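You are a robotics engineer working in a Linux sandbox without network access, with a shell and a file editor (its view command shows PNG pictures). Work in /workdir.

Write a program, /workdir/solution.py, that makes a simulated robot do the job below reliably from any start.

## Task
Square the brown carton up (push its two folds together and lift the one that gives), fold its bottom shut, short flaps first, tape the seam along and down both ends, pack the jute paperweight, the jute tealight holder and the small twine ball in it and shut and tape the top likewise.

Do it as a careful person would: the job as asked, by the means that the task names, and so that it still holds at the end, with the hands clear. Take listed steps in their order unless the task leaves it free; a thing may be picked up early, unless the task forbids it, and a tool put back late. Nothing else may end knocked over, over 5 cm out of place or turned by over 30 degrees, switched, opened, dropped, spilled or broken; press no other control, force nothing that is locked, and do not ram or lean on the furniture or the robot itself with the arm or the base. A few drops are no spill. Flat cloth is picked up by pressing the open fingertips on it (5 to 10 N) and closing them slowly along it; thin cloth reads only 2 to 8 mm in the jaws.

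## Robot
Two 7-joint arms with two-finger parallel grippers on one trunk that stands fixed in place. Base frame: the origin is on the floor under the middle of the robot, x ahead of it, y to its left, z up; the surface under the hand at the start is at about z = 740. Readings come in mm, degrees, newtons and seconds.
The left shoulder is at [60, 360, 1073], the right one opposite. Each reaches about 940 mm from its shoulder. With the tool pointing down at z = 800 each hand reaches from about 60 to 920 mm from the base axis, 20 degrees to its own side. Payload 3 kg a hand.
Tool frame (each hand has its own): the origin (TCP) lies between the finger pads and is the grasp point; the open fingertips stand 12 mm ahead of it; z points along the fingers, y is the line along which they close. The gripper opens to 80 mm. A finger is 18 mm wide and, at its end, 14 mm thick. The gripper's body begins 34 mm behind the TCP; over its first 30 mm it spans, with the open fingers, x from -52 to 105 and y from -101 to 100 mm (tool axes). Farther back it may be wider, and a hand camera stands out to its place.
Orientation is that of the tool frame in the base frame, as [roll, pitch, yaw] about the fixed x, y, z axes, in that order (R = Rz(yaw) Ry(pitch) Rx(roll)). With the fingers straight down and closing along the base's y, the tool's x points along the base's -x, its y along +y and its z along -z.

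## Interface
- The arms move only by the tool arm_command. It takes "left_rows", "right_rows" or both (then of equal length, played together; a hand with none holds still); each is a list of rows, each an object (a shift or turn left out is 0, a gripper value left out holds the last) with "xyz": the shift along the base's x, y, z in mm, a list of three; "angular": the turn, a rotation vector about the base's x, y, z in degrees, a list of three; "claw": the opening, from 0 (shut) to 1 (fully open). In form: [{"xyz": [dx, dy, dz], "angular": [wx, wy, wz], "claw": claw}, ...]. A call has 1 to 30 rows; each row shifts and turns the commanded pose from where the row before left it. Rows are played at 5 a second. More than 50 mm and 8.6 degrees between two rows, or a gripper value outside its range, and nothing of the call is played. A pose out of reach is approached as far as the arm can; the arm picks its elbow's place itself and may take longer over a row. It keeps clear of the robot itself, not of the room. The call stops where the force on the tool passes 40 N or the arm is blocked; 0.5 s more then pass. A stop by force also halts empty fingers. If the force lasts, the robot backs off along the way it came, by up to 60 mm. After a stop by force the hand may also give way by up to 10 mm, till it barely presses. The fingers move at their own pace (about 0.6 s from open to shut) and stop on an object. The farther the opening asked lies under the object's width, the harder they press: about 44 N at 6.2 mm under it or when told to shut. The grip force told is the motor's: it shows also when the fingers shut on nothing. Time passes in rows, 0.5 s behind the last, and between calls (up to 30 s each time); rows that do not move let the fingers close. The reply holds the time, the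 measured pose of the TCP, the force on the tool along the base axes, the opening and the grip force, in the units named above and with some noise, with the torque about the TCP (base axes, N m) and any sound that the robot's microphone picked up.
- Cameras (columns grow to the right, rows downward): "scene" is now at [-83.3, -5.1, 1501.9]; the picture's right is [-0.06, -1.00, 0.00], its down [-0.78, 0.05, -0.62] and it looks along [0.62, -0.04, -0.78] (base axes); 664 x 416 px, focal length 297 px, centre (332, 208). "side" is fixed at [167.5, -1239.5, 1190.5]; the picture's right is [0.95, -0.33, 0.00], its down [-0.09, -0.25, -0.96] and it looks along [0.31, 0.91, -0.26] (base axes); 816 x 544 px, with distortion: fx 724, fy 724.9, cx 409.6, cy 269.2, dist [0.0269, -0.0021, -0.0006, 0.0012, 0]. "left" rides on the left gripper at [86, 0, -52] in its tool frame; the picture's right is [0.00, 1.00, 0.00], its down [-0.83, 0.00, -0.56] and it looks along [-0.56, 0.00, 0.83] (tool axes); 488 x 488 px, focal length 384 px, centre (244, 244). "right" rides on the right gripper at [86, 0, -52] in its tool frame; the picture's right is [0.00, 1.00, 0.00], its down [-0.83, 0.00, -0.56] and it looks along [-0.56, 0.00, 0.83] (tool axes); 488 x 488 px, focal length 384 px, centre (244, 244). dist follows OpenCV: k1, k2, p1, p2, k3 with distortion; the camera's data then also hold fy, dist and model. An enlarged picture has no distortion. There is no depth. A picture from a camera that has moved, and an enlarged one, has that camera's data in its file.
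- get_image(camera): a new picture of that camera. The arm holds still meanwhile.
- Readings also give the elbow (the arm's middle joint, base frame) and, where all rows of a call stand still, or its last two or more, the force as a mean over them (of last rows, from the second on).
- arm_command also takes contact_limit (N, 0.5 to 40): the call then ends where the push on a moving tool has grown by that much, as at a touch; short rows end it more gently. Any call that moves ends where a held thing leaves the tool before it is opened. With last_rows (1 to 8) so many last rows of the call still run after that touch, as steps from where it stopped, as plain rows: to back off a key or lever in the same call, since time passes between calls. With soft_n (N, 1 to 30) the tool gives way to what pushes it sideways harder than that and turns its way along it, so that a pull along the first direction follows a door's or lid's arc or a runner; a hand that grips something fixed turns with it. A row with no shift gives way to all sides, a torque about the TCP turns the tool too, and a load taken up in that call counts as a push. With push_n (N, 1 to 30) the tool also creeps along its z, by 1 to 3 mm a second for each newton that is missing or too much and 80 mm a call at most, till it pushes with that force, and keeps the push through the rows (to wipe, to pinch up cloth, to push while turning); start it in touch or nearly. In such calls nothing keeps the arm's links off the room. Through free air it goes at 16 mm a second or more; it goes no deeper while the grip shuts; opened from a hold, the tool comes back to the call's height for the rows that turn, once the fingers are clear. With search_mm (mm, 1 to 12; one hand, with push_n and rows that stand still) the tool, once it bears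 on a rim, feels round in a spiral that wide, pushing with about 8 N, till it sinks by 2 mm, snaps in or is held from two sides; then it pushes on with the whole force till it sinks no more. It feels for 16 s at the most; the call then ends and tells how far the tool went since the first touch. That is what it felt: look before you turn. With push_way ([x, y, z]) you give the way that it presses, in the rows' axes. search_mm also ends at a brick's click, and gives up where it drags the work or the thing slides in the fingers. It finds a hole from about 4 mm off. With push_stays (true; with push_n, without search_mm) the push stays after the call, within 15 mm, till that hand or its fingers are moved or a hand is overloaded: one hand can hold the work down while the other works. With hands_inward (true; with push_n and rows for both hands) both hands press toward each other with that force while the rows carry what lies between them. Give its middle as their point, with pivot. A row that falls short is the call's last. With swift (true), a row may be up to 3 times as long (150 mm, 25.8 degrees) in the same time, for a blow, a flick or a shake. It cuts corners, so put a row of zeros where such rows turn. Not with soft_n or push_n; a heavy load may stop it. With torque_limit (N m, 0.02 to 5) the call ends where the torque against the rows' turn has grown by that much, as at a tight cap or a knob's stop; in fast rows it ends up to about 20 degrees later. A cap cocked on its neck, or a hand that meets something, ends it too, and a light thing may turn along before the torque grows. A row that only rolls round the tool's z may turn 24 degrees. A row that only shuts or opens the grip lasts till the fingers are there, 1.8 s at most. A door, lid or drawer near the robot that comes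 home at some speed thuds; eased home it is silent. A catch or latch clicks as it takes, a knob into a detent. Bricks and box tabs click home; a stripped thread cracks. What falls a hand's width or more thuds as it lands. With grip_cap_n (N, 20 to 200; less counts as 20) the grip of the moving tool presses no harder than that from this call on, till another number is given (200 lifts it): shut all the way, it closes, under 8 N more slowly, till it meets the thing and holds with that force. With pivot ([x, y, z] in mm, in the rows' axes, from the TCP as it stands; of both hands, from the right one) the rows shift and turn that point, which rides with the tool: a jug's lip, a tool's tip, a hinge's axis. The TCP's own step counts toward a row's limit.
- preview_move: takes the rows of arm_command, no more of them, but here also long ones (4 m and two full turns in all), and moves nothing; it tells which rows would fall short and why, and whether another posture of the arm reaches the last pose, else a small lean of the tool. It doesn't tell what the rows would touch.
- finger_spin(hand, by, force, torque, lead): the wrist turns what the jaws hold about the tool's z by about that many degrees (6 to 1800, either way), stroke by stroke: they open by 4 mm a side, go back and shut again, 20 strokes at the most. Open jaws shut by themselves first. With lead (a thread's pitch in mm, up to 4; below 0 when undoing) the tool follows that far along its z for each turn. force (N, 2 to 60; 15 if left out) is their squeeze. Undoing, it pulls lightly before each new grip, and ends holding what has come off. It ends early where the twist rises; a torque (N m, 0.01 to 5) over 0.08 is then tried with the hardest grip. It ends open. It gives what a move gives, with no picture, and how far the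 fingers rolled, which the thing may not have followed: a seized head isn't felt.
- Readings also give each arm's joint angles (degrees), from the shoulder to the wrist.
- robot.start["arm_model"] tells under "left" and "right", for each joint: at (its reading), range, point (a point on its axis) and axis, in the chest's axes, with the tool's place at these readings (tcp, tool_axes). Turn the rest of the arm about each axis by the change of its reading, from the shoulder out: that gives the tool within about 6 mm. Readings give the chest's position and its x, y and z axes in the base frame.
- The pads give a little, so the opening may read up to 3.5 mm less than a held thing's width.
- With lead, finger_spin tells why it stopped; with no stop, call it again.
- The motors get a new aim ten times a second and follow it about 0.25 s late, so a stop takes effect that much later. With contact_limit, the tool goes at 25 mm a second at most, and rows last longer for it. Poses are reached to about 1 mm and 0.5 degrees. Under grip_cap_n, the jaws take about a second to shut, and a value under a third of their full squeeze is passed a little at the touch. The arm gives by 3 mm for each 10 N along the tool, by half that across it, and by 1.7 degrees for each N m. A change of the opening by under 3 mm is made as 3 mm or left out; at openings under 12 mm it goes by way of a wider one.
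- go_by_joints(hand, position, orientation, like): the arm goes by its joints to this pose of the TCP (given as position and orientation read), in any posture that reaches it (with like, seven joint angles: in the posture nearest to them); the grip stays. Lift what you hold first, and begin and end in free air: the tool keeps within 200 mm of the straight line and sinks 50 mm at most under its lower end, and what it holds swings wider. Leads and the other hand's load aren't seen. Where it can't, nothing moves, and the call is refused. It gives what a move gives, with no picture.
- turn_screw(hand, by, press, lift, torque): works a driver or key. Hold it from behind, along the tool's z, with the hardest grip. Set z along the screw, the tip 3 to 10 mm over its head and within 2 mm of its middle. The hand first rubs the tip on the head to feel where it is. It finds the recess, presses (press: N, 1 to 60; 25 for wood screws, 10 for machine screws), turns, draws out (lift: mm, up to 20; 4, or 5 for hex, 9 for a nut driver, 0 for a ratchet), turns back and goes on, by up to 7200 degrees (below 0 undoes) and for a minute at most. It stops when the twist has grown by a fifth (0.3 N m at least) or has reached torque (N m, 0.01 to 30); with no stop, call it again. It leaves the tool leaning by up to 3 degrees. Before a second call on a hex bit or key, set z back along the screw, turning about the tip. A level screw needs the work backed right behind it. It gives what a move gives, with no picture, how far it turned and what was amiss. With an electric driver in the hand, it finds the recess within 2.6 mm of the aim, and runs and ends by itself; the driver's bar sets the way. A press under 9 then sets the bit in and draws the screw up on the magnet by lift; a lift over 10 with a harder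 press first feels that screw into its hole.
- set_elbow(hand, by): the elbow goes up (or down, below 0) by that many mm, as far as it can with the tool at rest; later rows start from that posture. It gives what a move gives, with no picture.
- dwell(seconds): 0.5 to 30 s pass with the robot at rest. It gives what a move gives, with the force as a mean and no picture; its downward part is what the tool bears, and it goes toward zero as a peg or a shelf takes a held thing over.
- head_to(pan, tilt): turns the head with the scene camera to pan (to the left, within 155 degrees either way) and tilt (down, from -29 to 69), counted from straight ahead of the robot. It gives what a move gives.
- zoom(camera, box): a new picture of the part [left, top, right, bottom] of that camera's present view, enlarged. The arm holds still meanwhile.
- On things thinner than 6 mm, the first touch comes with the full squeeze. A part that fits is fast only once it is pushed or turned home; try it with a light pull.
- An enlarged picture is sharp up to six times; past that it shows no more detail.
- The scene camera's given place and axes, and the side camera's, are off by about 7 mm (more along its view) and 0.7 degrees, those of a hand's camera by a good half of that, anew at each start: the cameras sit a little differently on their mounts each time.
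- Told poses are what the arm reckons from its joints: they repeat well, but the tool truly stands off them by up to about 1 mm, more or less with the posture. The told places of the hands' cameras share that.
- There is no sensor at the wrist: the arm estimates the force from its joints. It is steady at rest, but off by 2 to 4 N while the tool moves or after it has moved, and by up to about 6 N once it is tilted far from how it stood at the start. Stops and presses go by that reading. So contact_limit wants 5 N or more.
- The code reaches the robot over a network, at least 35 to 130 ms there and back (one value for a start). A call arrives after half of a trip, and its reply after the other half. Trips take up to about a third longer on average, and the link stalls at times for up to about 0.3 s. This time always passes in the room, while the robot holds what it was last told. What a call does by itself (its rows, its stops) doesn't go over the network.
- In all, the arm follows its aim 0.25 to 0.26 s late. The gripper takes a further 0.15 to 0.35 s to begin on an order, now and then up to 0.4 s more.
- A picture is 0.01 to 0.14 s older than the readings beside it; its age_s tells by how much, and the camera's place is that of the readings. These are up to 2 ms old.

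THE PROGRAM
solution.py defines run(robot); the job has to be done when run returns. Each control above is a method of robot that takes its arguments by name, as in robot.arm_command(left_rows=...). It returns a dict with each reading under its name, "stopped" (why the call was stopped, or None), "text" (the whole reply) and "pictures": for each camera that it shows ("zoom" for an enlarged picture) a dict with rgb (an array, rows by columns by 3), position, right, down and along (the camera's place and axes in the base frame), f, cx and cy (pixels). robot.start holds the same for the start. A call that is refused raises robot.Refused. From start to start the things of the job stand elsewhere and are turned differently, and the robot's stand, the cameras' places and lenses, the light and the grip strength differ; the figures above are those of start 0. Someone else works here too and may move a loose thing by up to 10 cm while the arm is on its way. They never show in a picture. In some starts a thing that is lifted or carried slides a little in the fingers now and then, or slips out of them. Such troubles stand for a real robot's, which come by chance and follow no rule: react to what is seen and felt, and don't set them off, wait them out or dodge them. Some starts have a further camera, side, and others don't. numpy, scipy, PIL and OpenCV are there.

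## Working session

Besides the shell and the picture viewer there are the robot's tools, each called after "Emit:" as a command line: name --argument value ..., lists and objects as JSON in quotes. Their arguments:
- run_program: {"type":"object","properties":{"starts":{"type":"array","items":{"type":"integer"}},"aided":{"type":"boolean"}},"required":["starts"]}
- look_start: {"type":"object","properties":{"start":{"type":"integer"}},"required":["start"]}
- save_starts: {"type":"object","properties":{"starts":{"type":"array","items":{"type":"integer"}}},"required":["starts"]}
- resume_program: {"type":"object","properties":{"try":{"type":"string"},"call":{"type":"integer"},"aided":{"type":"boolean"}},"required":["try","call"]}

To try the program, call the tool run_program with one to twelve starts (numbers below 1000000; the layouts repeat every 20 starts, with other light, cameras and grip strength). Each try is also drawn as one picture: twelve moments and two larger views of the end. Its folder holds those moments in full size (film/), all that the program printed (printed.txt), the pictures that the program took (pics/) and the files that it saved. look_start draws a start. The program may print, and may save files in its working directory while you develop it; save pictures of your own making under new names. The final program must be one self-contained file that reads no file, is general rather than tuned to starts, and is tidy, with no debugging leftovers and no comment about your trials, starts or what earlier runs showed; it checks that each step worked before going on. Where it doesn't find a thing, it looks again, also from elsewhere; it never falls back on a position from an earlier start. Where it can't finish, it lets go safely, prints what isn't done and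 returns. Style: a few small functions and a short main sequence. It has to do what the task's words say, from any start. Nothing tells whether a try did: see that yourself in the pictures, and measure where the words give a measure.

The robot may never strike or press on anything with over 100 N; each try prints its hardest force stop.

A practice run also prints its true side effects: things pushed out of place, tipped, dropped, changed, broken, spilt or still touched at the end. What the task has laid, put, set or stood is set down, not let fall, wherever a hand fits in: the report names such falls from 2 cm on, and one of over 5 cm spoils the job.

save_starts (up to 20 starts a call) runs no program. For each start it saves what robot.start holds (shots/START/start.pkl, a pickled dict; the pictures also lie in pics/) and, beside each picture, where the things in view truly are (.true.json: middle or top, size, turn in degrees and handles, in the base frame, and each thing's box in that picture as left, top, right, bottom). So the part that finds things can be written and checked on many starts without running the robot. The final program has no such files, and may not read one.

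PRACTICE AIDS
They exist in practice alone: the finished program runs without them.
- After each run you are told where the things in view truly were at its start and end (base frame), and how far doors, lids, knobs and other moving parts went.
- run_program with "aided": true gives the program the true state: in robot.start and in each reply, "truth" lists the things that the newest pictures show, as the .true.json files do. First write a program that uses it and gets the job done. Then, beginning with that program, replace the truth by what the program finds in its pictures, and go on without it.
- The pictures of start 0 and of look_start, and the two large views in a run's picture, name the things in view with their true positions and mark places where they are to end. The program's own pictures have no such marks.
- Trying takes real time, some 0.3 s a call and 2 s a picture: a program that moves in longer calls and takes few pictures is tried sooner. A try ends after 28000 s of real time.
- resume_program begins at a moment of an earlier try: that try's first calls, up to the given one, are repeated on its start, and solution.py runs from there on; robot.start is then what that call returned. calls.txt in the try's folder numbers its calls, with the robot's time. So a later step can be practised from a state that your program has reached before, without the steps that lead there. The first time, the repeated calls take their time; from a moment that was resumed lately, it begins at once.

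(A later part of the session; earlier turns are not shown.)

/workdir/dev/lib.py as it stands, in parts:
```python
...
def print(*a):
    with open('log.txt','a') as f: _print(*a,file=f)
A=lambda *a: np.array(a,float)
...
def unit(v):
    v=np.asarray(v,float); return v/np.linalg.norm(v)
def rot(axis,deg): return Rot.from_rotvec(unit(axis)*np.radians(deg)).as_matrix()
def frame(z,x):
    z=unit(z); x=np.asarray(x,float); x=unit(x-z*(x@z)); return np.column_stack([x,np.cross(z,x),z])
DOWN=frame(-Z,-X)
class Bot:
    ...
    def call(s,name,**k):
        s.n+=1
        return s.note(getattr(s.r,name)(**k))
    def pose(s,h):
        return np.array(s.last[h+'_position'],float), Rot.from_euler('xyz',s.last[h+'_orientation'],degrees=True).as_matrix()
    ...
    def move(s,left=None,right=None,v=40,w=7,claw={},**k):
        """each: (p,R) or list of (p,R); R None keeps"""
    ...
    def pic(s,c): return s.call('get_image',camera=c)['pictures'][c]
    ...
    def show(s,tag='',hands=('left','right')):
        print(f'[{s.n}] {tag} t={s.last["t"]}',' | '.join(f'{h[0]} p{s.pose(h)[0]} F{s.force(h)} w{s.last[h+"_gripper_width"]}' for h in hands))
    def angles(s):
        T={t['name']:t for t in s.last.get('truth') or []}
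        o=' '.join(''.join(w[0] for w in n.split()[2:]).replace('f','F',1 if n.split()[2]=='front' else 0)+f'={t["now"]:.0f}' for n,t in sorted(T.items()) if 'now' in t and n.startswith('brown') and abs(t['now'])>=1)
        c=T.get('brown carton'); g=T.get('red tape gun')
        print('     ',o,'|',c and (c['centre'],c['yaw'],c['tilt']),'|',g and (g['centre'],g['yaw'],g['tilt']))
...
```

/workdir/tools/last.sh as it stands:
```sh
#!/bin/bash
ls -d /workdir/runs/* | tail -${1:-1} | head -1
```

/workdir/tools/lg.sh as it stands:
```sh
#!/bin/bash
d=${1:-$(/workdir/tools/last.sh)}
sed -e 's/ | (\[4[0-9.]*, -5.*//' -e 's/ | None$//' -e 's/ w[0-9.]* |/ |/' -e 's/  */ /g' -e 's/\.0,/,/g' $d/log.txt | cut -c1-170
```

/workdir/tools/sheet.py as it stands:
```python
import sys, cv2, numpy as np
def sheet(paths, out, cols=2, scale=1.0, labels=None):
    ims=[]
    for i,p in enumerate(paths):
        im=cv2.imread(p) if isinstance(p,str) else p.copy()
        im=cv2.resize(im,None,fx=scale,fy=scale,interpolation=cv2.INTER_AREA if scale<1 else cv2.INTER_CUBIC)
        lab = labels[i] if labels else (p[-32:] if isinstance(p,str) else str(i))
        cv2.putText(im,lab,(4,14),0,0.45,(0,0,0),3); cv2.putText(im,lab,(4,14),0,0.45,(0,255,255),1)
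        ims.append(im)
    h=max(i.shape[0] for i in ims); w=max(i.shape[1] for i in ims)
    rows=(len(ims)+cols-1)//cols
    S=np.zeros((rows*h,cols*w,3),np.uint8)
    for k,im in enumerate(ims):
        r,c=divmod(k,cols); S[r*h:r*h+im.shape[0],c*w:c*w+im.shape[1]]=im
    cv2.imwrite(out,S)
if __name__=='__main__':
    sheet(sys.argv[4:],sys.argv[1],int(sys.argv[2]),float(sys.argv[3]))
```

```bash
cd /workdir; cat > dev/ops.py <<'E'
TABLE=740
def wallhand(U,sg,c,roll,tau):
    t=np.radians(tau); z=sg*U*np.cos(t)-Z*np.sin(t); x=Z*np.cos(t)+sg*U*np.sin(t)
    R=rot(U,roll)@frame(z,x); return c-R@A(9,0,12),R
def pair(U,c,half,roll,tau):
    return dict(left=wallhand(U,1,c-U*half,roll,tau),right=wallhand(U,-1,c+U*half,roll,tau))
def tips(b): return [b.pose(h)[0]+b.pose(h)[1]@A(9,0,12) for h in ('left','right')]
def seq(*ps): return {h:[p[h] for p in ps] for h in ('left','right')}
def still(b,n,**k):
    r=b.call('arm_command',left_rows=[{}]*n,right_rows=[{}]*n,**k)
    for h in b.cmd: b.cmd[h]=b.pose(h)
    return r
E
cat > dev/mk.sh <<'E'
#!/bin/bash
cd /workdir; cat dev/lib.py dev/kin.py dev/ops.py "$@" > solution.py; python3 -m py_compile solution.py
E
cat > dev/e7.py <<'E'
def run(robot):
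    b=Bot(robot)
    O=A(550,-213,740); U=rot(Z,-83)@X; V=np.cross(Z,U)
    c=O+U*32+Z*120
    b.move(left=(b.cmd['left'][0]-U*30+Z*100,None),right=(b.cmd['right'][0]+U*30+Z*80,None),claw={'left':.75,'right':.75})
    b.move(**pair(U,c+Z*100,165,90,20)); b.show()
    b.move(**seq(pair(U,c,160,90,20)),v=30); b.show(); b.angles(); b.pic('side')
    b.move(**pair(U,c,126,90,20),v=8); b.show(); b.angles()
    K=dict(hands_inward=True,push_n=10)
    still(b,8,**K); b.show(); b.angles()
    l,r=tips(b); c=(l+r)/2; half=(r-l)@U/2; print(c,half)
    W=A(535,-200,740); U2=-Y
    b.move(**pair(U,c+Z*80,half,90,20),v=20,**K); b.show(); b.angles()
    b.move(**seq(*[pair(unit(U*(1-s)+U2*s),(c+Z*80)*(1-s)+(W+Z*200)*s,half,90*(1-s),20) for s in np.linspace(0,1,16)[1:]]),**K); b.show(); b.angles(); b.pic('side')
    b.move(**pair(U2,W+Z*145,half,0,20),v=20,**K); b.show(); b.angles()
    b.move(**pair(U2,W+Z*135,half,0,20),v=3,**K); b.show(); b.angles()
    b.move(**pair(U2,W+Z*135,half+30,0,20),v=5); b.show(); b.angles(); b.pic('side')
    print(b.last['truth'])
E
dev/mk.sh dev/e7.py
```

```text
(no output)
```

Emit:
resume_program --try "010_start0" --call 28 --aided true

```text
start 0: the program ran to its end; ended at 63 s after 13 calls; force stops 1, the hardest at 46 N; side effects: none; picture: runs/012_start0/film.png
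truly, at the start (base frame, mm): brown carton middle [547.0, -151.0, 742.0], turned -83.0 degrees; jute paperweight middle [496.0, 182.0, 765.0], turned 20.0 degrees; brown carton inside top [503.0, -156.0, 828.0], turned -83.0 degrees; jute tealight holder middle [530.0, 88.0, 769.0], turned 20.0 degrees; small twine ball middle [462.0, 276.0, 770.0], turned 20.0 degrees; brown carton back bottom flap middle [474.0, -330.0, 752.0], turned to 0.0 degrees (shut 90.0, open 0.0); brown carton back wall middle [568.0, -319.0, 752.0], turned to 178.0 degrees (shut 90.0, open 0.0); brown carton right bottom flap middle [482.0, -365.0, 745.0], turned to -0.0 degrees (shut 90.0, open 0.0); brown carton right wall middle [572.0, -354.0, 745.0], turned to 2.0 degrees (shut 90.0, open 0.0); project board middle [496.0, 182.0, 744.0], turned 20.0 degrees; brown carton front bottom flap middle [454.0, -162.0, 742.0], turned to 0.0 degrees (shut 90.0, open 0.0); brown carton back top flap middle [661.0, -308.0, 752.0], turned to 0.0 degrees (shut 90.0, open 0.0); brown carton left bottom flap middle [454.0, -126.0, 749.0], turned to 0.0 degrees (shut 90.0, open 0.0); brown carton left wall middle [543.0, -116.0, 749.0], turned to 2.0 degrees (shut 90.0, open 0.0); brown carton right top flap middle [661.0, -343.0, 745.0], turned to -0.0 degrees (shut 90.0, open 0.0); brown carton front top flap middle [640.0, -139.0, 742.0], turned to 0.0 degrees (shut 90.0, open 0.0)
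truly, at the end (base frame, mm): brown carton middle [432.0, -103.0, 742.0], turned -97.0 degrees; jute paperweight middle [496.0, 182.0, 765.0], turned 20.0 degrees; brown carton inside top [388.0, -97.0, 828.0], turned -97.0 degrees; jute tealight holder middle [530.0, 87.0, 769.0], turned 20.0 degrees; small twine ball middle [462.0, 276.0, 770.0], turned 20.0 degrees; brown carton left top flap middle [529.0, -56.0, 802.0], turned to 0.0 degrees (shut 90.0, open 0.0); brown carton right top flap middle [498.0, -298.0, 798.0], turned to -2.5 degrees (shut 90.0, open 0.0); brown carton left wall middle [439.0, -45.0, 802.0], turned to 42.3 degrees (shut 90.0, open 0.0); brown carton back top flap middle [509.0, -239.0, 856.0], turned to 5.9 degrees (shut 90.0, open 0.0); brown carton front top flap middle [525.0, -115.0, 743.0], turned to 1.2 degrees (shut 90.0, open 0.0); brown carton right wall middle [409.0, -286.0, 800.0], turned to 42.3 degrees (shut 90.0, open 0.0); brown carton back wall middle [416.0, -228.0, 860.0], turned to 137.7 degrees (shut 90.0, open 0.0); brown carton left bottom flap middle [350.0, -34.0, 802.0], turned to 0.0 degrees (shut 90.0, open 0.0); red tape gun middle [484.0, -564.0, 769.0], turned 7.0 degrees; project board middle [496.0, 182.0, 744.0], turned 20.0 degrees; brown carton front bottom flap middle [339.0, -91.0, 742.0], turned to 0.3 degrees (shut 90.0, open 0.0)
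truly, parts that move: brown carton back bottom flap turns from 90 (shut) to 0 (open) degrees: 0 at the start, 0 to 0.5 on the way, 0.5 at the end; brown carton back wall turns from 90 (shut) to 0 (open) degrees: 178 at the start, 45 to 178 on the way, 137.7 at the end; brown carton right bottom flap turns from 90 (shut) to 0 (open) degrees: -0 at the start, -0 to -0 on the way, 0 at the end; brown carton right wall turns from 90 (shut) to 0 (open) degrees: 2 at the start, 2 to 135 on the way, 42.3 at the end; brown carton front bottom flap turns from 90 (shut) to 0 (open) degrees: 0 at the start, 0 to 0.3 on the way, 0.3 at the end; brown carton back top flap turns from 90 (shut) to 0 (open) degrees: 0 at the start, 0 to 6.1 on the way, 5.9 at the end; brown carton left bottom flap turns from 90 (shut) to 0 (open) degrees: 0 at the start, 0 to 0 on the way, 0 at the end; brown carton left wall turns from 90 (shut) to 0 (open) degrees: 2 at the start, 2 to 135 on the way, 42.3 at the end
```

```bash
cd /workdir; tools/lg.sh; d=$(tools/last.sh); python3 tools/sheet.py view/a.png 3 0.6 $(ls $d/pics/*side.png | grep -v 000_ | tail -3)
```

```text
[2] t=47.0 l p[535.7 -65.8 959.7] F[-0.9 2.5 -3.7] | r p[ 579.4 -421.9 959.3] F[ 0. 0.4 -1.9] w60.0
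 STOP 3 stopped in row 4 (right hand): the force on the tool passed its limit at 46 N (the readings are from after the
[3] t=48.5 l p[536.1 -71.6 871.2] F[ 2. 1.4 -1.8] | r p[ 582.9 -415.2 876.2] F[-0.4 2.8 1.5] w60.0
 bw=105 lw=75 rw=75 | ([550, -213, 742.0], -83, 0)
 SHORT 5 left 6.3 0.5 [-10, 52, 46.5, 118.8, 138.4, 52.2, -104.2]
 SHORT 5 right 15.5 3.7 [-36.3, 37.7, 9.9, 118, 71.5, 88.5, -66.1]
[5] t=50.2 l p[540.5 -99.4 862.9] F[-3.2 16.2 6.9] | r p[ 578.3 -394.3 870.7] F[ 4.4 -13.3 29.5] w60.8
 bw=105 lw=75 rw=75 | ([551, -215, 742.0], -83, 0)
[6] t=52.3 l p[540.2 -98.6 863.3] F[-1. 11.3 5.2] | r p[ 578.2 -394. 870.6] F[ 5.4 -9.2 27.7] w60.5
 bw=104 lw=76 rw=76 | ([551, -215, 742.0], -83, 0)
[ 554.8 -246.9 866.5] 134.6154561119625
 SHORT 7 left 9.1 0.2 [-13, 41.3, 52.5, 121.7, 143.4, 48.2, -99.7]
 SHORT 7 right 15.7 4.6 [-39.2, 30.8, 12.5, 123.2, 76.2, 94.8, -61.5]
[7] t=53.9 l p[ 542.1 -106.5 942.4] F[-0.3 10.4 -3.1] | r p[ 573.3 -382.8 936.4] F[-0.2 -5. -3. ] w60.0
 bw=97 lw=83 rw=83 | ([551, -229, 769.0], -83, 0)
 SHORT 8 left 16.1 0.4 [-28.6, 50.5, 69.6, 120.9, 74.7, 18.9, 38.2]
 SHORT 8 right 17.0 0.3 [-27.2, 16.7, 9.1, 130.4, 62.6, 81, 32.2]
[8] t=57.7 l p[536.2 -67. 936.9] F[-0.7 2.7 -1.5] | r p[ 532.6 -332.1 935.9] F[-0.3 1.2 -0.2] w60.0
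 bw=98 Ftf=1 lw=82 rw=82 | ([443, -168, 742.0], -102, 0)
 SHORT 10 left 12.0 0.5 [-26, 57.1, 65.4, 119, 75.6, 17.4, 31.3]
 SHORT 10 right 12.4 0.2 [-26.7, 24.7, 8.6, 127.9, 62.6, 77.8, 27.9]
[10] t=58.9 l p[535.2 -63. 880.8] F[-0.8 1.8 -1.8] | r p[ 535.3 -336.6 880.9] F[-0.5 0.1 0.7] w60.0
 btf=6 bw=133 Ftf=1 lw=47 rtf=-2 rw=47 | ([438, -116, 742.0], -99, 0)
 SHORT 11 left 18.4 0.2 [-24.3, 58.5, 64.3, 117.7, 75.1, 17.3, 30.8]
 SHORT 11 right 17.7 0.3 [-26.2, 25.8, 8.9, 128, 63.3, 76.6, 27.0]
[11] t=60.7 l p[534.8 -69.4 870.3] F[ 1.1 4.4 -2.4] | r p[ 534.9 -331.3 871.4] F[-0.3 -0.9 1.5] w60.0
 btf=6 bw=137 Ftf=1 lw=43 rtf=-3 rw=43 | ([432, -103, 742.0], -97, 0)
[12] t=63.2 l p[534.8 -21.1 870.5] F[-2.1 3.1 -3.1] | r p[ 535.5 -379.3 869.8] F[ 0.3 1.3 -1.8] w60.0
 btf=6 bw=138 Ftf=1 lw=42 rtf=-2 rw=42 | ([432, -103, 742.0], -97, 0)
[{'name': 'brown carton', 'centre': [432, -103, 742.0], 'size': [240, 101, 4.0], 'yaw': -97, 'tilt': 0, 'foot_top_z': [740, 743.0]}, {'name': 'jute paperweight', 'centre'
```

View /workdir/view/a.png

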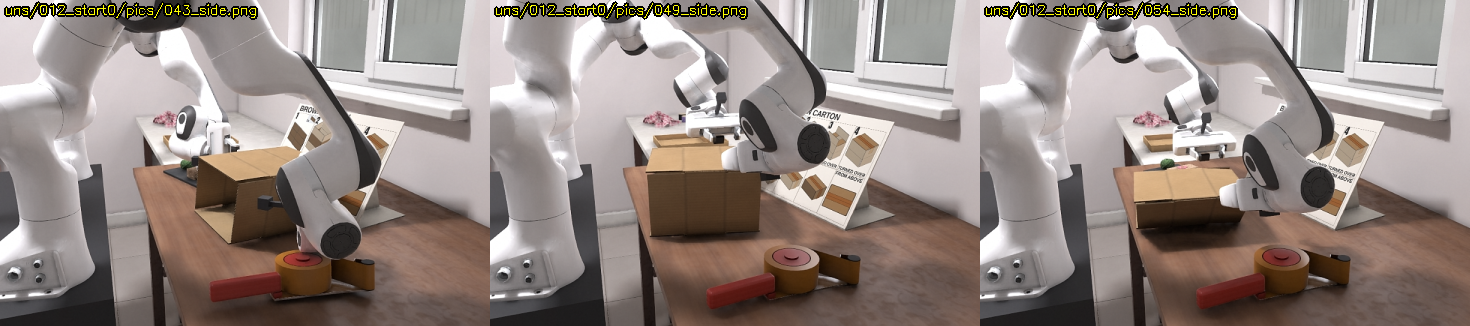

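```bash
cd /workdir
cat > dev/ops.py <<'E'
TABLE=740
def wallhand(U,sg,c,roll,tau):
    """fingertips' end on a wall at c; roll 0: camera up, 90: camera to the robot, 180: camera down; tau>0 leans the hand to its camera's side"""
    t=np.radians(tau); z=sg*U*np.cos(t)-Z*np.sin(t); x=Z*np.cos(t)+sg*U*np.sin(t)
    R=rot(U,roll)@frame(z,x); return c-sg*U*9*abs(np.sin(t))-R@A(0,0,12),R
def pair(U,c,half,roll,tau):
    return dict(left=wallhand(U,1,c-U*half,roll,tau),right=wallhand(U,-1,c+U*half,roll,tau))
def tips(b): return [b.pose(h)[0]+b.pose(h)[1]@A(0,0,12) for h in ('left','right')]
def seq(*ps): return {h:[p[h] for p in ps] for h in ('left','right')}
def still(b,n,**k):
    r=b.call('arm_command',left_rows=[{}]*n,right_rows=[{}]*n,**k)
    for h in b.cmd: b.cmd[h]=b.pose(h)
    return r
E
cat > dev/e7.py <<'E'
def run(robot):
    b=Bot(robot)
    O=A(550,-213,740); U=rot(Z,-83)@X; V=np.cross(Z,U)
    c=O+U*39+Z*145-V*22
    b.move(left=(b.cmd['left'][0]-U*30+Z*200,None),right=(b.cmd['right'][0]+U*30+Z*180,None),claw={'left':.25,'right':.25})
    b.move(right=(None,frame(-Z,-X)))
    b.move(**pair(U,c+Z*120,150,180,-25)); b.show(); print(b.last['left_joint angles'],b.last['right_joint angles'])
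    b.move(**seq(pair(U,c,145,180,-25)),v=30); b.show(); b.angles(); b.pic('side')
    b.move(**pair(U,c,128,180,-25),v=8); b.show(); b.angles()
    K=dict(hands_inward=True,push_n=12)
    still(b,8,**K); b.show(); b.angles()
    l,r=tips(b); c=(l+r)/2; half=(r-l)@U/2-9*np.sin(np.radians(25)); print(c,half)
    W=A(535,-200,740); U2=-Y
    b.move(**pair(U,c+Z*80,half,180,-25),v=20,**K); b.show(); b.angles()
    b.move(**seq(*[pair(unit(U*(1-s)+U2*s),(c+Z*80)*(1-s)+(W+X*60+Z*220)*s,half,180-90*s,-25+15*s) for s in np.linspace(0,1,16)[1:]]),**K); b.show(); b.angles(); b.pic('side')
    W=W+X*60
    b.move(**pair(U2,W+Z*167,half,90,-10),v=20,**K); b.show(); b.angles()
    b.move(**pair(U2,W+Z*157,half,90,-10),v=3,**K); b.show(); b.angles()
    b.move(**pair(U2,W+Z*157,half+25,90,-10),v=5); b.show(); b.angles(); b.pic('side')
    b.move(**pair(U2,W+Z*400,half+40,90,-10)); b.show(); b.angles(); b.pic('scene')
    for t in b.last['truth']: print(t['name'][6:],t.get('centre'),t.get('pivot'))
E
dev/mk.sh dev/e7.py
```

```text
(no output)
```

Emit:
resume_program --try "010_start0" --call 28 --aided true

```text
start 0: the program ran to its end; ended at 69 s after 16 calls; force stops 0; side effects: none; picture: runs/013_start0/film.png
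truly, at the start (base frame, mm): brown carton middle [547.0, -151.0, 742.0], turned -83.0 degrees; jute paperweight middle [496.0, 182.0, 765.0], turned 20.0 degrees; brown carton inside top [503.0, -156.0, 828.0], turned -83.0 degrees; jute tealight holder middle [530.0, 88.0, 769.0], turned 20.0 degrees; small twine ball middle [462.0, 276.0, 770.0], turned 20.0 degrees; brown carton back bottom flap middle [474.0, -330.0, 752.0], turned to 0.0 degrees (shut 90.0, open 0.0); brown carton back wall middle [568.0, -319.0, 752.0], turned to 178.0 degrees (shut 90.0, open 0.0); brown carton right bottom flap middle [482.0, -365.0, 745.0], turned to -0.0 degrees (shut 90.0, open 0.0); brown carton right wall middle [572.0, -354.0, 745.0], turned to 2.0 degrees (shut 90.0, open 0.0); project board middle [496.0, 182.0, 744.0], turned 20.0 degrees; brown carton front bottom flap middle [454.0, -162.0, 742.0], turned to 0.0 degrees (shut 90.0, open 0.0); brown carton back top flap middle [661.0, -308.0, 752.0], turned to 0.0 degrees (shut 90.0, open 0.0); brown carton left bottom flap middle [454.0, -126.0, 749.0], turned to 0.0 degrees (shut 90.0, open 0.0); brown carton left wall middle [543.0, -116.0, 749.0], turned to 2.0 degrees (shut 90.0, open 0.0); brown carton right top flap middle [661.0, -343.0, 745.0], turned to -0.0 degrees (shut 90.0, open 0.0); brown carton front top flap middle [640.0, -139.0, 742.0], turned to 0.0 degrees (shut 90.0, open 0.0)
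truly, at the end (base frame, mm): brown carton middle [441.0, -188.0, 876.0], turned -49.0 degrees; jute paperweight middle [496.0, 182.0, 765.0], turned 20.0 degrees; brown carton inside top [506.0, -131.0, 921.0], turned -49.0 degrees; jute tealight holder middle [530.0, 87.0, 769.0], turned 20.0 degrees; small twine ball middle [462.0, 276.0, 770.0], turned 20.0 degrees; brown carton right bottom flap middle [605.0, -265.0, 966.0], turned to 1.5 degrees (shut 90.0, open 0.0); brown carton back bottom flap middle [612.0, -159.0, 970.0], turned to -0.8 degrees (shut 90.0, open 0.0); brown carton left bottom flap middle [447.0, -81.0, 966.0], turned to 0.0 degrees (shut 90.0, open 0.0); brown carton front bottom flap middle [441.0, -188.0, 970.0], turned to 0.3 degrees (shut 90.0, open 0.0); brown carton right wall middle [605.0, -266.0, 876.0], turned to 57.9 degrees (shut 90.0, open 0.0); brown carton back wall middle [611.0, -159.0, 876.0], turned to 122.1 degrees (shut 90.0, open 0.0); brown carton left wall middle [447.0, -81.0, 876.0], turned to 57.9 degrees (shut 90.0, open 0.0); brown carton right top flap middle [605.0, -266.0, 787.0], turned to -0.0 degrees (shut 90.0, open 0.0); brown carton back top flap middle [611.0, -159.0, 783.0], turned to 0.2 degrees (shut 90.0, open 0.0); brown carton left top flap middle [447.0, -81.0, 787.0], turned to 0.0 degrees (shut 90.0, open 0.0); carton leaflet middle [802.0, -151.0, 873.0], turned -77.0 degrees
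truly, parts that move: brown carton back bottom flap turns from 90 (shut) to 0 (open) degrees: 0 at the start, -0.8 to 0.1 on the way, -0.8 at the end; brown carton back wall turns from 90 (shut) to 0 (open) degrees: 178 at the start, 105 to 178 on the way, 122.1 at the end; brown carton right bottom flap turns from 90 (shut) to 0 (open) degrees: -0 at the start, -0 to 1.8 on the way, 1.5 at the end; brown carton right wall turns from 90 (shut) to 0 (open) degrees: 2 at the start, 2 to 75 on the way, 57.9 at the end; brown carton front bottom flap turns from 90 (shut) to 0 (open) degrees: 0 at the start, 0 to 0.3 on the way, 0.3 at the end; brown carton back top flap turns from 90 (shut) to 0 (open) degrees: 0 at the start, 0 to 0.2 on the way, 0.2 at the end; brown carton left bottom flap turns from 90 (shut) to 0 (open) degrees: 0 at the start, 0 to 0 on the way, 0 at the end; brown carton left wall turns from 90 (shut) to 0 (open) degrees: 2 at the start, 2 to 75 on the way, 57.9 at the end
```

```bash
cd /workdir; tools/lg.sh; d=$(tools/last.sh); python3 tools/sheet.py view/a.png 3 0.6 $(ls $d/pics/*side.png | grep -v 000_ | tail -3)
```

```text
[3] t=49.9 l p[ 514.3 -90.6 1009.9] F[ 0.8 3.4 -2.7] | r p[ 553.1 -417.7 1009.3] F[ 0.4 2.6 -0.9] w20.2
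[-32.6, 53.8, 85.8, 126.3, 60.5, -3.5, -120.2] [-20.8, 16.2, -5.5, 115.6, 50.7, 95.8, -141.6]
[4] t=51.5 l p[512.7 -95.8 890.6] F[-0.2 1.6 -2.2] | r p[ 551.7 -413.4 889.6] F[-0.6 1. -0.5] w20.2
 bw=105 lw=75 rw=75 | ([550, -213, 742.0], -83, 0)
[6] t=52.7 l p[ 515.6 -112.6 890.4] F[-0.5 1.7 -2.3] | r p[ 550.2 -396.6 889.6] F[ 0.3 -0.9 0. ] w20.2
 bw=105 lw=75 rw=75 | ([550, -213, 742.0], -83, 0)
[7] t=54.9 l p[ 518.1 -128.5 890.6] F[-1.2 4.9 -0.8] | r p[ 547.8 -380.2 890.1] F[ 0.2 -0.3 -1.4] w20.2
 bw=122 lw=58 rw=58 | ([549, -210, 768.0], -83, 13)
[ 532.9 -254.3 885.3] 112.05574272575824
 SHORT 8 left 12.9 0.4 [-21.5, 63.1, 80.7, 119.4, 52.7, -9.5, -118.9]
 SHORT 8 right 12.8 0.2 [-21.2, 16.3, 0.7, 121.9, 53.4, 87.7, -143.4]
[8] t=56.5 l p[ 518.3 -141.4 969.9] F[-0.7 4.2 -3. ] | r p[ 547.4 -367.4 969.6] F[-0.7 1.1 -2.5] w20.2
 bw=133 Ftf=1 lw=47 rbf=2 rw=47 | ([493, -199, 834.0], -59, 33)
 SHORT 9 left 52.9 0.5 [-18.1, 63.8, 62.1, 98.6, 62, 42, -45.3]
 SHORT 9 right 52.8 0.3 [-16.1, 33.2, 3, 110.5, 69.8, 102.6, -55.8]
[9] t=60.0 l p[ 599.4 -127.4 959.9] F[-2.1 3.7 -2.6] | r p[ 593.9 -272.7 960.4] F[-1.1 -0.5 -0.7] w20.2
 bw=135 Ftf=2 lw=45 rbf=2 rw=45 | ([450, -176, 876.0], -42, 85)
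 SHORT 11 left 21.0 0.2 [-20.3, 67.5, 58.9, 99.7, 60.1, 45.1, -49.6]
 SHORT 11 right 22.2 0.2 [-17.8, 41.2, 1.7, 105.3, 66.7, 103.3, -58.8]
[11] t=61.7 l p[597.5 -95.6 907. ] F[-1.3 3.5 -3.7] | r p[ 597.3 -303.2 906.3] F[-0.8 1.2 -2.2] w20.2
 bw=122 Ftf=2 lw=58 rbf=2 rw=58 | ([441, -188, 876.0], -49, 90)
 SHORT 12 left 34.3 0.4 [-18.1, 69.2, 58.3, 97.6, 60, 44.6, -49.5]
 SHORT 12 right 33.3 0.4 [-17.3, 41.9, 2.4, 105.7, 67.6, 102, -59.9]
[12] t=64.0 l p[ 597.5 -108.9 897.1] F[-0.2 3.4 -1.9] | r p[ 597.4 -292.2 898. ] F[-0.9 0.4 -2.2] w20.2
 bw=122 Ftf=2 lw=58 rbf=2 rw=58 | ([441, -188, 876.0], -49, 90)
[13] t=67.0 l p[597.6 -50.3 897.9] F[ 0. 3.5 -2.7] | r p[ 597.5 -350.7 896.7] F[-0.4 2.9 -2.7] w20.2
 bw=122 lw=58 rbf=2 rw=58 | ([441, -188, 876.0], -49, 90)
[15] t=69.0 l p[ 597.7 -36. 1140.4] F[-0.2 2.8 -1.8] | r p[ 597.7 -365.8 1139.9] F[-0.5 2.1 -1.7] w20.2
 bw=122 lw=58 rbf=2 rw=58 | ([441, -188, 876.0], -49, 90)
carton [441, -188, 876.0] None
aperweight [496, 182, 765.0] None
carton inside None None
ealight holder [530, 87, 769.0] None
twine ball [462, 276, 770.0] None
carton right bottom flap [605, -265, 966.0] [605, -266, 923.0]
carton back bottom flap [612, -159, 970.0] [611, -159, 927.0]
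carton left bottom flap [447, -81, 966.0] [447, -81, 923.0]
carton front bottom flap [441, -188, 970.0] [441, -188, 927.0]
carton right wall [605, -266, 876.0] [521, -278, 876.0]
carton back wall [611, -159, 876.0] [689, -251, 876.0]
carton left wall [447, -81, 876.0] [531, -70, 876.0]
carton right top flap [605, -266, 787.0] [605, -266, 830.0]
carton back top flap [611, -159, 783.0] [611, -159, 826.0]
carton left top flap [447, -81, 787.0] [447, -81, 830.0]
 leaflet [802, -151, 873.0] None
```

View /workdir/view/a.png

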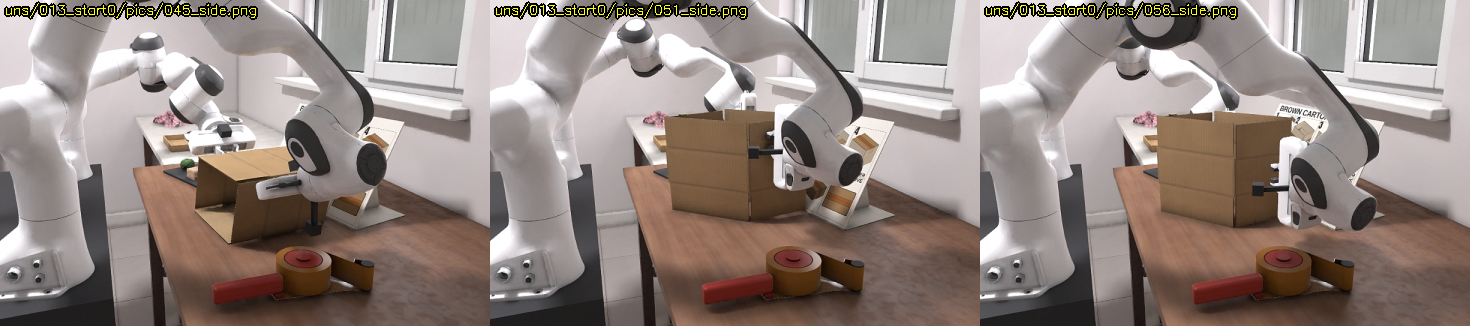

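```bash
cd /workdir && ls dev tools runs && cat dev/lib.py dev/kin.py dev/ops.py
```

```text
dev:
e1.py
e2.py
e3.py
e4.py
e5.py
e6.py
e7.py
kin.py
lib.py
mk.sh
ops.py

runs:
002_start0
003_start0
004_start0
005_start0
006_start0
007_start0
008_start0
009_start0
010_start0
011_start0
012_start0
013_start0

tools:
geo.py
last.sh
lg.sh
off.py
sheet.py
import numpy as np, json, cv2
from scipy.spatial.transform import Rotation as Rot, Slerp
np.set_printoptions(precision=1, suppress=True, linewidth=200)
_print=print
def print(*a):
    with open('log.txt','a') as f: _print(*a,file=f)
A=lambda *a: np.array(a,float)
X,Y,Z=np.eye(3)
def unit(v):
    v=np.asarray(v,float); return v/np.linalg.norm(v)
def rot(axis,deg): return Rot.from_rotvec(unit(axis)*np.radians(deg)).as_matrix()
def frame(z,x):
    z=unit(z); x=np.asarray(x,float); x=unit(x-z*(x@z)); return np.column_stack([x,np.cross(z,x),z])
DOWN=frame(-Z,-X)
class Bot:
    def __init__(s,robot):
        s.r=robot; s.last=dict(robot.start); s.truth={}; s.n=0
        if 'left_position' not in s.last: s.last.update(robot.dwell(seconds=0.5))
        s.cmd={h:s.pose(h) for h in ('left','right')}
        s.note(robot.start)
    def note(s,r):
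        s.last={**s.last,**r}
        for t in r.get('truth') or []: s.truth[t['name']]=t
        return r
    def call(s,name,**k):
        s.n+=1
        return s.note(getattr(s.r,name)(**k))
    def pose(s,h):
        return np.array(s.last[h+'_position'],float), Rot.from_euler('xyz',s.last[h+'_orientation'],degrees=True).as_matrix()
    def force(s,h): return np.array(s.last[h+'_force'])
    def play(s,paths,claw={},**k):
        """paths: hand -> list of (p,R[,claw]) absolute, one a row"""
        n=max(len(v) for v in paths.values())
        for i0 in range(0,n,30):
            args={}
            for h,path in paths.items():
                p0,R0=s.cmd[h]; rows=[]
                for i in range(i0,min(n,i0+30)):
                    w=path[min(i,len(path)-1)]; p,R=w[0],w[1]
                    row={'xyz':[float(v) for v in p-p0],'angular':[float(v) for v in Rot.from_matrix(R@R0.T).as_rotvec(degrees=True)]}
                    if len(w)>2 and w[2] is not None: row['claw']=float(w[2])
                    elif h in claw: row['claw']=float(claw[h])
                    rows.append(row); p0,R0=p,R
                args[h+'_rows']=rows; s.cmd[h]=(p0,R0)
            r=s.call('arm_command',**args,**k)
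            for h in paths:
                if r['stopped'] or 'push_n' in k or 'soft_n' in k or np.linalg.norm(s.pose(h)[0]-s.cmd[h][0])>15: s.cmd[h]=s.pose(h)
            if r['stopped']:
                print('   STOP',s.n,r['stopped'][:110]); return r
        return r
    def move(s,left=None,right=None,v=40,w=7,claw={},**k):
        """each: (p,R) or list of (p,R); R None keeps"""
        goals={h:(g if isinstance(g,list) else [g]) for h,g in (('left',left),('right',right)) if g is not None}
        cur={h:s.cmd[h] for h in goals}; paths={h:[] for h in goals}
        for j in range(max(len(g) for g in goals.values())):
            seg={}; n=1
            for h,g in goals.items():
                p,R=g[min(j,len(g)-1)]; p=cur[h][0] if p is None else np.asarray(p,float); R=cur[h][1] if R is None else R
                rv=Rot.from_matrix(R@cur[h][1].T).as_rotvec()
                seg[h]=(p,R,rv); n=max(n,int(np.ceil(np.linalg.norm(p-cur[h][0])/v-1e-6)),int(np.ceil(np.degrees(np.linalg.norm(rv))/w-1e-6)))
            for h,(p,R,rv) in seg.items():
                p0,R0=cur[h]
                paths[h]+=[(p0+(p-p0)*i/n,Rot.from_rotvec(rv*i/n).as_matrix()@R0) for i in range(1,n+1)]
                cur[h]=(p,R)
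        r=s.play(paths,claw,**k)
        if not r['stopped']:
            for h in goals:
                e=np.linalg.norm(s.pose(h)[0]-cur[h][0]); a=np.degrees(Rot.from_matrix(s.pose(h)[1]@cur[h][1].T).magnitude())
                if e>6 or a>3: print('   SHORT',s.n,h,round(e,1),round(a,1),s.last[h+'_joint angles'])
        return r
    def go(s,h,p,R=None,**k): return s.move(**{h:(p,R)},**k)
    def rel(s,h,d,**k): return s.move(**{h:(s.cmd[h][0]+np.asarray(d,float),None)},**k)
    def grip(s,h,c,n=1,**k): return s.call('arm_command',**{h+'_rows':[{'claw':float(c)}]*n},**k)
    def joints(s,h,p,R,like=None):
        k={} if like is None else {'like':[float(v) for v in like]}
        r=s.call('go_by_joints',hand=h,position=[float(v) for v in p],orientation=[float(v) for v in Rot.from_matrix(R).as_euler('xyz',degrees=True)],**k)
        s.cmd[h]=s.pose(h); return r
    def pic(s,c): return s.call('get_image',camera=c)['pictures'][c]
    def zoom(s,c,box): return s.call('zoom',camera=c,box=[int(v) for v in box])['pictures']['zoom']
    def show(s,tag='',hands=('left','right')):
        print(f'[{s.n}] {tag} t={s.last["t"]}',' | '.join(f'{h[0]} p{s.pose(h)[0]} F{s.force(h)} w{s.last[h+"_gripper_width"]}' for h in hands))
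    def angles(s):
        T={t['name']:t for t in s.last.get('truth') or []}
        o=' '.join(''.join(w[0] for w in n.split()[2:]).replace('f','F',1 if n.split()[2]=='front' else 0)+f'={t["now"]:.0f}' for n,t in sorted(T.items()) if 'now' in t and n.startswith('brown') and abs(t['now'])>=1)
        c=T.get('brown carton'); g=T.get('red tape gun')
        print('     ',o,'|',c and (c['centre'],c['yaw'],c['tilt']),'|',g and (g['centre'],g['yaw'],g['tilt']))
def project(cam,P):
    d=np.asarray(P,float)-cam['position']; z=d@cam['along']
    return np.stack([cam['cx']+cam['f']*(d@cam['right'])/z,cam['cy']+cam['f']*(d@cam['down'])/z],-1)
def cam_pose(eye,target,up):
    """tool pose that puts the hand camera at eye, looking at target"""
    al=unit(np.asarray(target,float)-eye); up=np.asarray(up,float); dn=-unit(up-al*(up@al)); ri=np.cross(dn,al)
    C=np.column_stack([A(0,1,0),A(-.8274,0,-.5616),A(-.5616,0,.8274)])
    R=np.column_stack([ri,dn,al])@C.T
    R=Rot.from_matrix(R).as_matrix()
    return np.asarray(eye,float)-R@A(86,0,-52),R
class Arm:
    def __init__(s,start,h):
        m=start['arm_model'][h]; s.h=h
        s.at=np.array(m['at']); s.lim=np.array(m['range'])
        c=np.array(start['chest position'])
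        s.pt=np.array(m['point'])+c; s.ax=np.array([unit(a) for a in m['axis']])
        s.tcp=np.array(m['tcp'])+c; s.R0=Rot.from_matrix(np.array(m['tool_axes']).T).as_matrix()
        s.K=[np.array([[0,-a[2],a[1]],[a[2],0,-a[0]],[-a[1],a[0],0]]) for a in s.ax]
    def fk(s,q):
        R=np.eye(3); t=np.zeros(3); P=[];W=[]
        for i,a in enumerate(np.radians(q-s.at)):
            P.append(R@s.pt[i]+t); W.append(R@s.ax[i]); K=s.K[i]
            Ri=np.eye(3)+np.sin(a)*K+(1-np.cos(a))*K@K
            t=t+R@(s.pt[i]-Ri@s.pt[i]); R=R@Ri
        return R@s.tcp+t,R@s.R0,np.array(P),np.array(W)
    def margin(s,q): return np.minimum(q-s.lim[:,0],s.lim[:,1]-q)
    def ik(s,p,R,q,iters=60,null=1.0):
        q=np.array(q,float)
        for it in range(iters):
            p0,R0,P,W=s.fk(q)
            e=np.r_[(p-p0)/300,Rot.from_matrix(R@R0.T).as_rotvec()]
            J=np.vstack([np.cross(W,p0-P).T/300,W.T])
            Ji=J.T@np.linalg.inv(J@J.T+1e-3*np.eye(6))
            g=np.exp(-(q-s.lim[:,0])/20)-np.exp(-(s.lim[:,1]-q)/20)
            dq=Ji@e+(null*0.3*(np.eye(7)-Ji@J)@g if it<iters-5 else 0)
            dq*=min(1,0.3/max(np.abs(dq).max(),1e-9))
            q=np.clip(q+np.degrees(dq),s.lim[:,0],s.lim[:,1])
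            if np.abs(dq).max()<1e-4: break
        p0,R0,P,W=s.fk(q)
        return q,np.linalg.norm(p-p0)+5*np.degrees(Rot.from_matrix(R@R0.T).magnitude())
    def best(s,p,R,n=25,seed=0):
        rng=np.random.default_rng(seed); out=[]
        for k in range(n):
            q,e=s.ik(p,R,s.at if k==0 else rng.uniform(s.lim[:,0]*.7,s.lim[:,1]*.7))
            if e<1 and not any(np.abs(q-o).max()<25 for o in out): out.append(q)
        return sorted(out,key=lambda q:-s.margin(q).min())
TABLE=740
def wallhand(U,sg,c,roll,tau):
    """fingertips' end on a wall at c; roll 0: camera up, 90: camera to the robot, 180: camera down; tau>0 leans the hand to its camera's side"""
    t=np.radians(tau); z=sg*U*np.cos(t)-Z*np.sin(t); x=Z*np.cos(t)+sg*U*np.sin(t)
    R=rot(U,roll)@frame(z,x); return c-sg*U*9*abs(np.sin(t))-R@A(0,0,12),R
def pair(U,c,half,roll,tau):
    return dict(left=wallhand(U,1,c-U*half,roll,tau),right=wallhand(U,-1,c+U*half,roll,tau))
def tips(b): return [b.pose(h)[0]+b.pose(h)[1]@A(0,0,12) for h in ('left','right')]
def seq(*ps): return {h:[p[h] for p in ps] for h in ('left','right')}
def still(b,n,**k):
    r=b.call('arm_command',left_rows=[{}]*n,right_rows=[{}]*n,**k)
    for h in b.cmd: b.cmd[h]=b.pose(h)
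    return r
```

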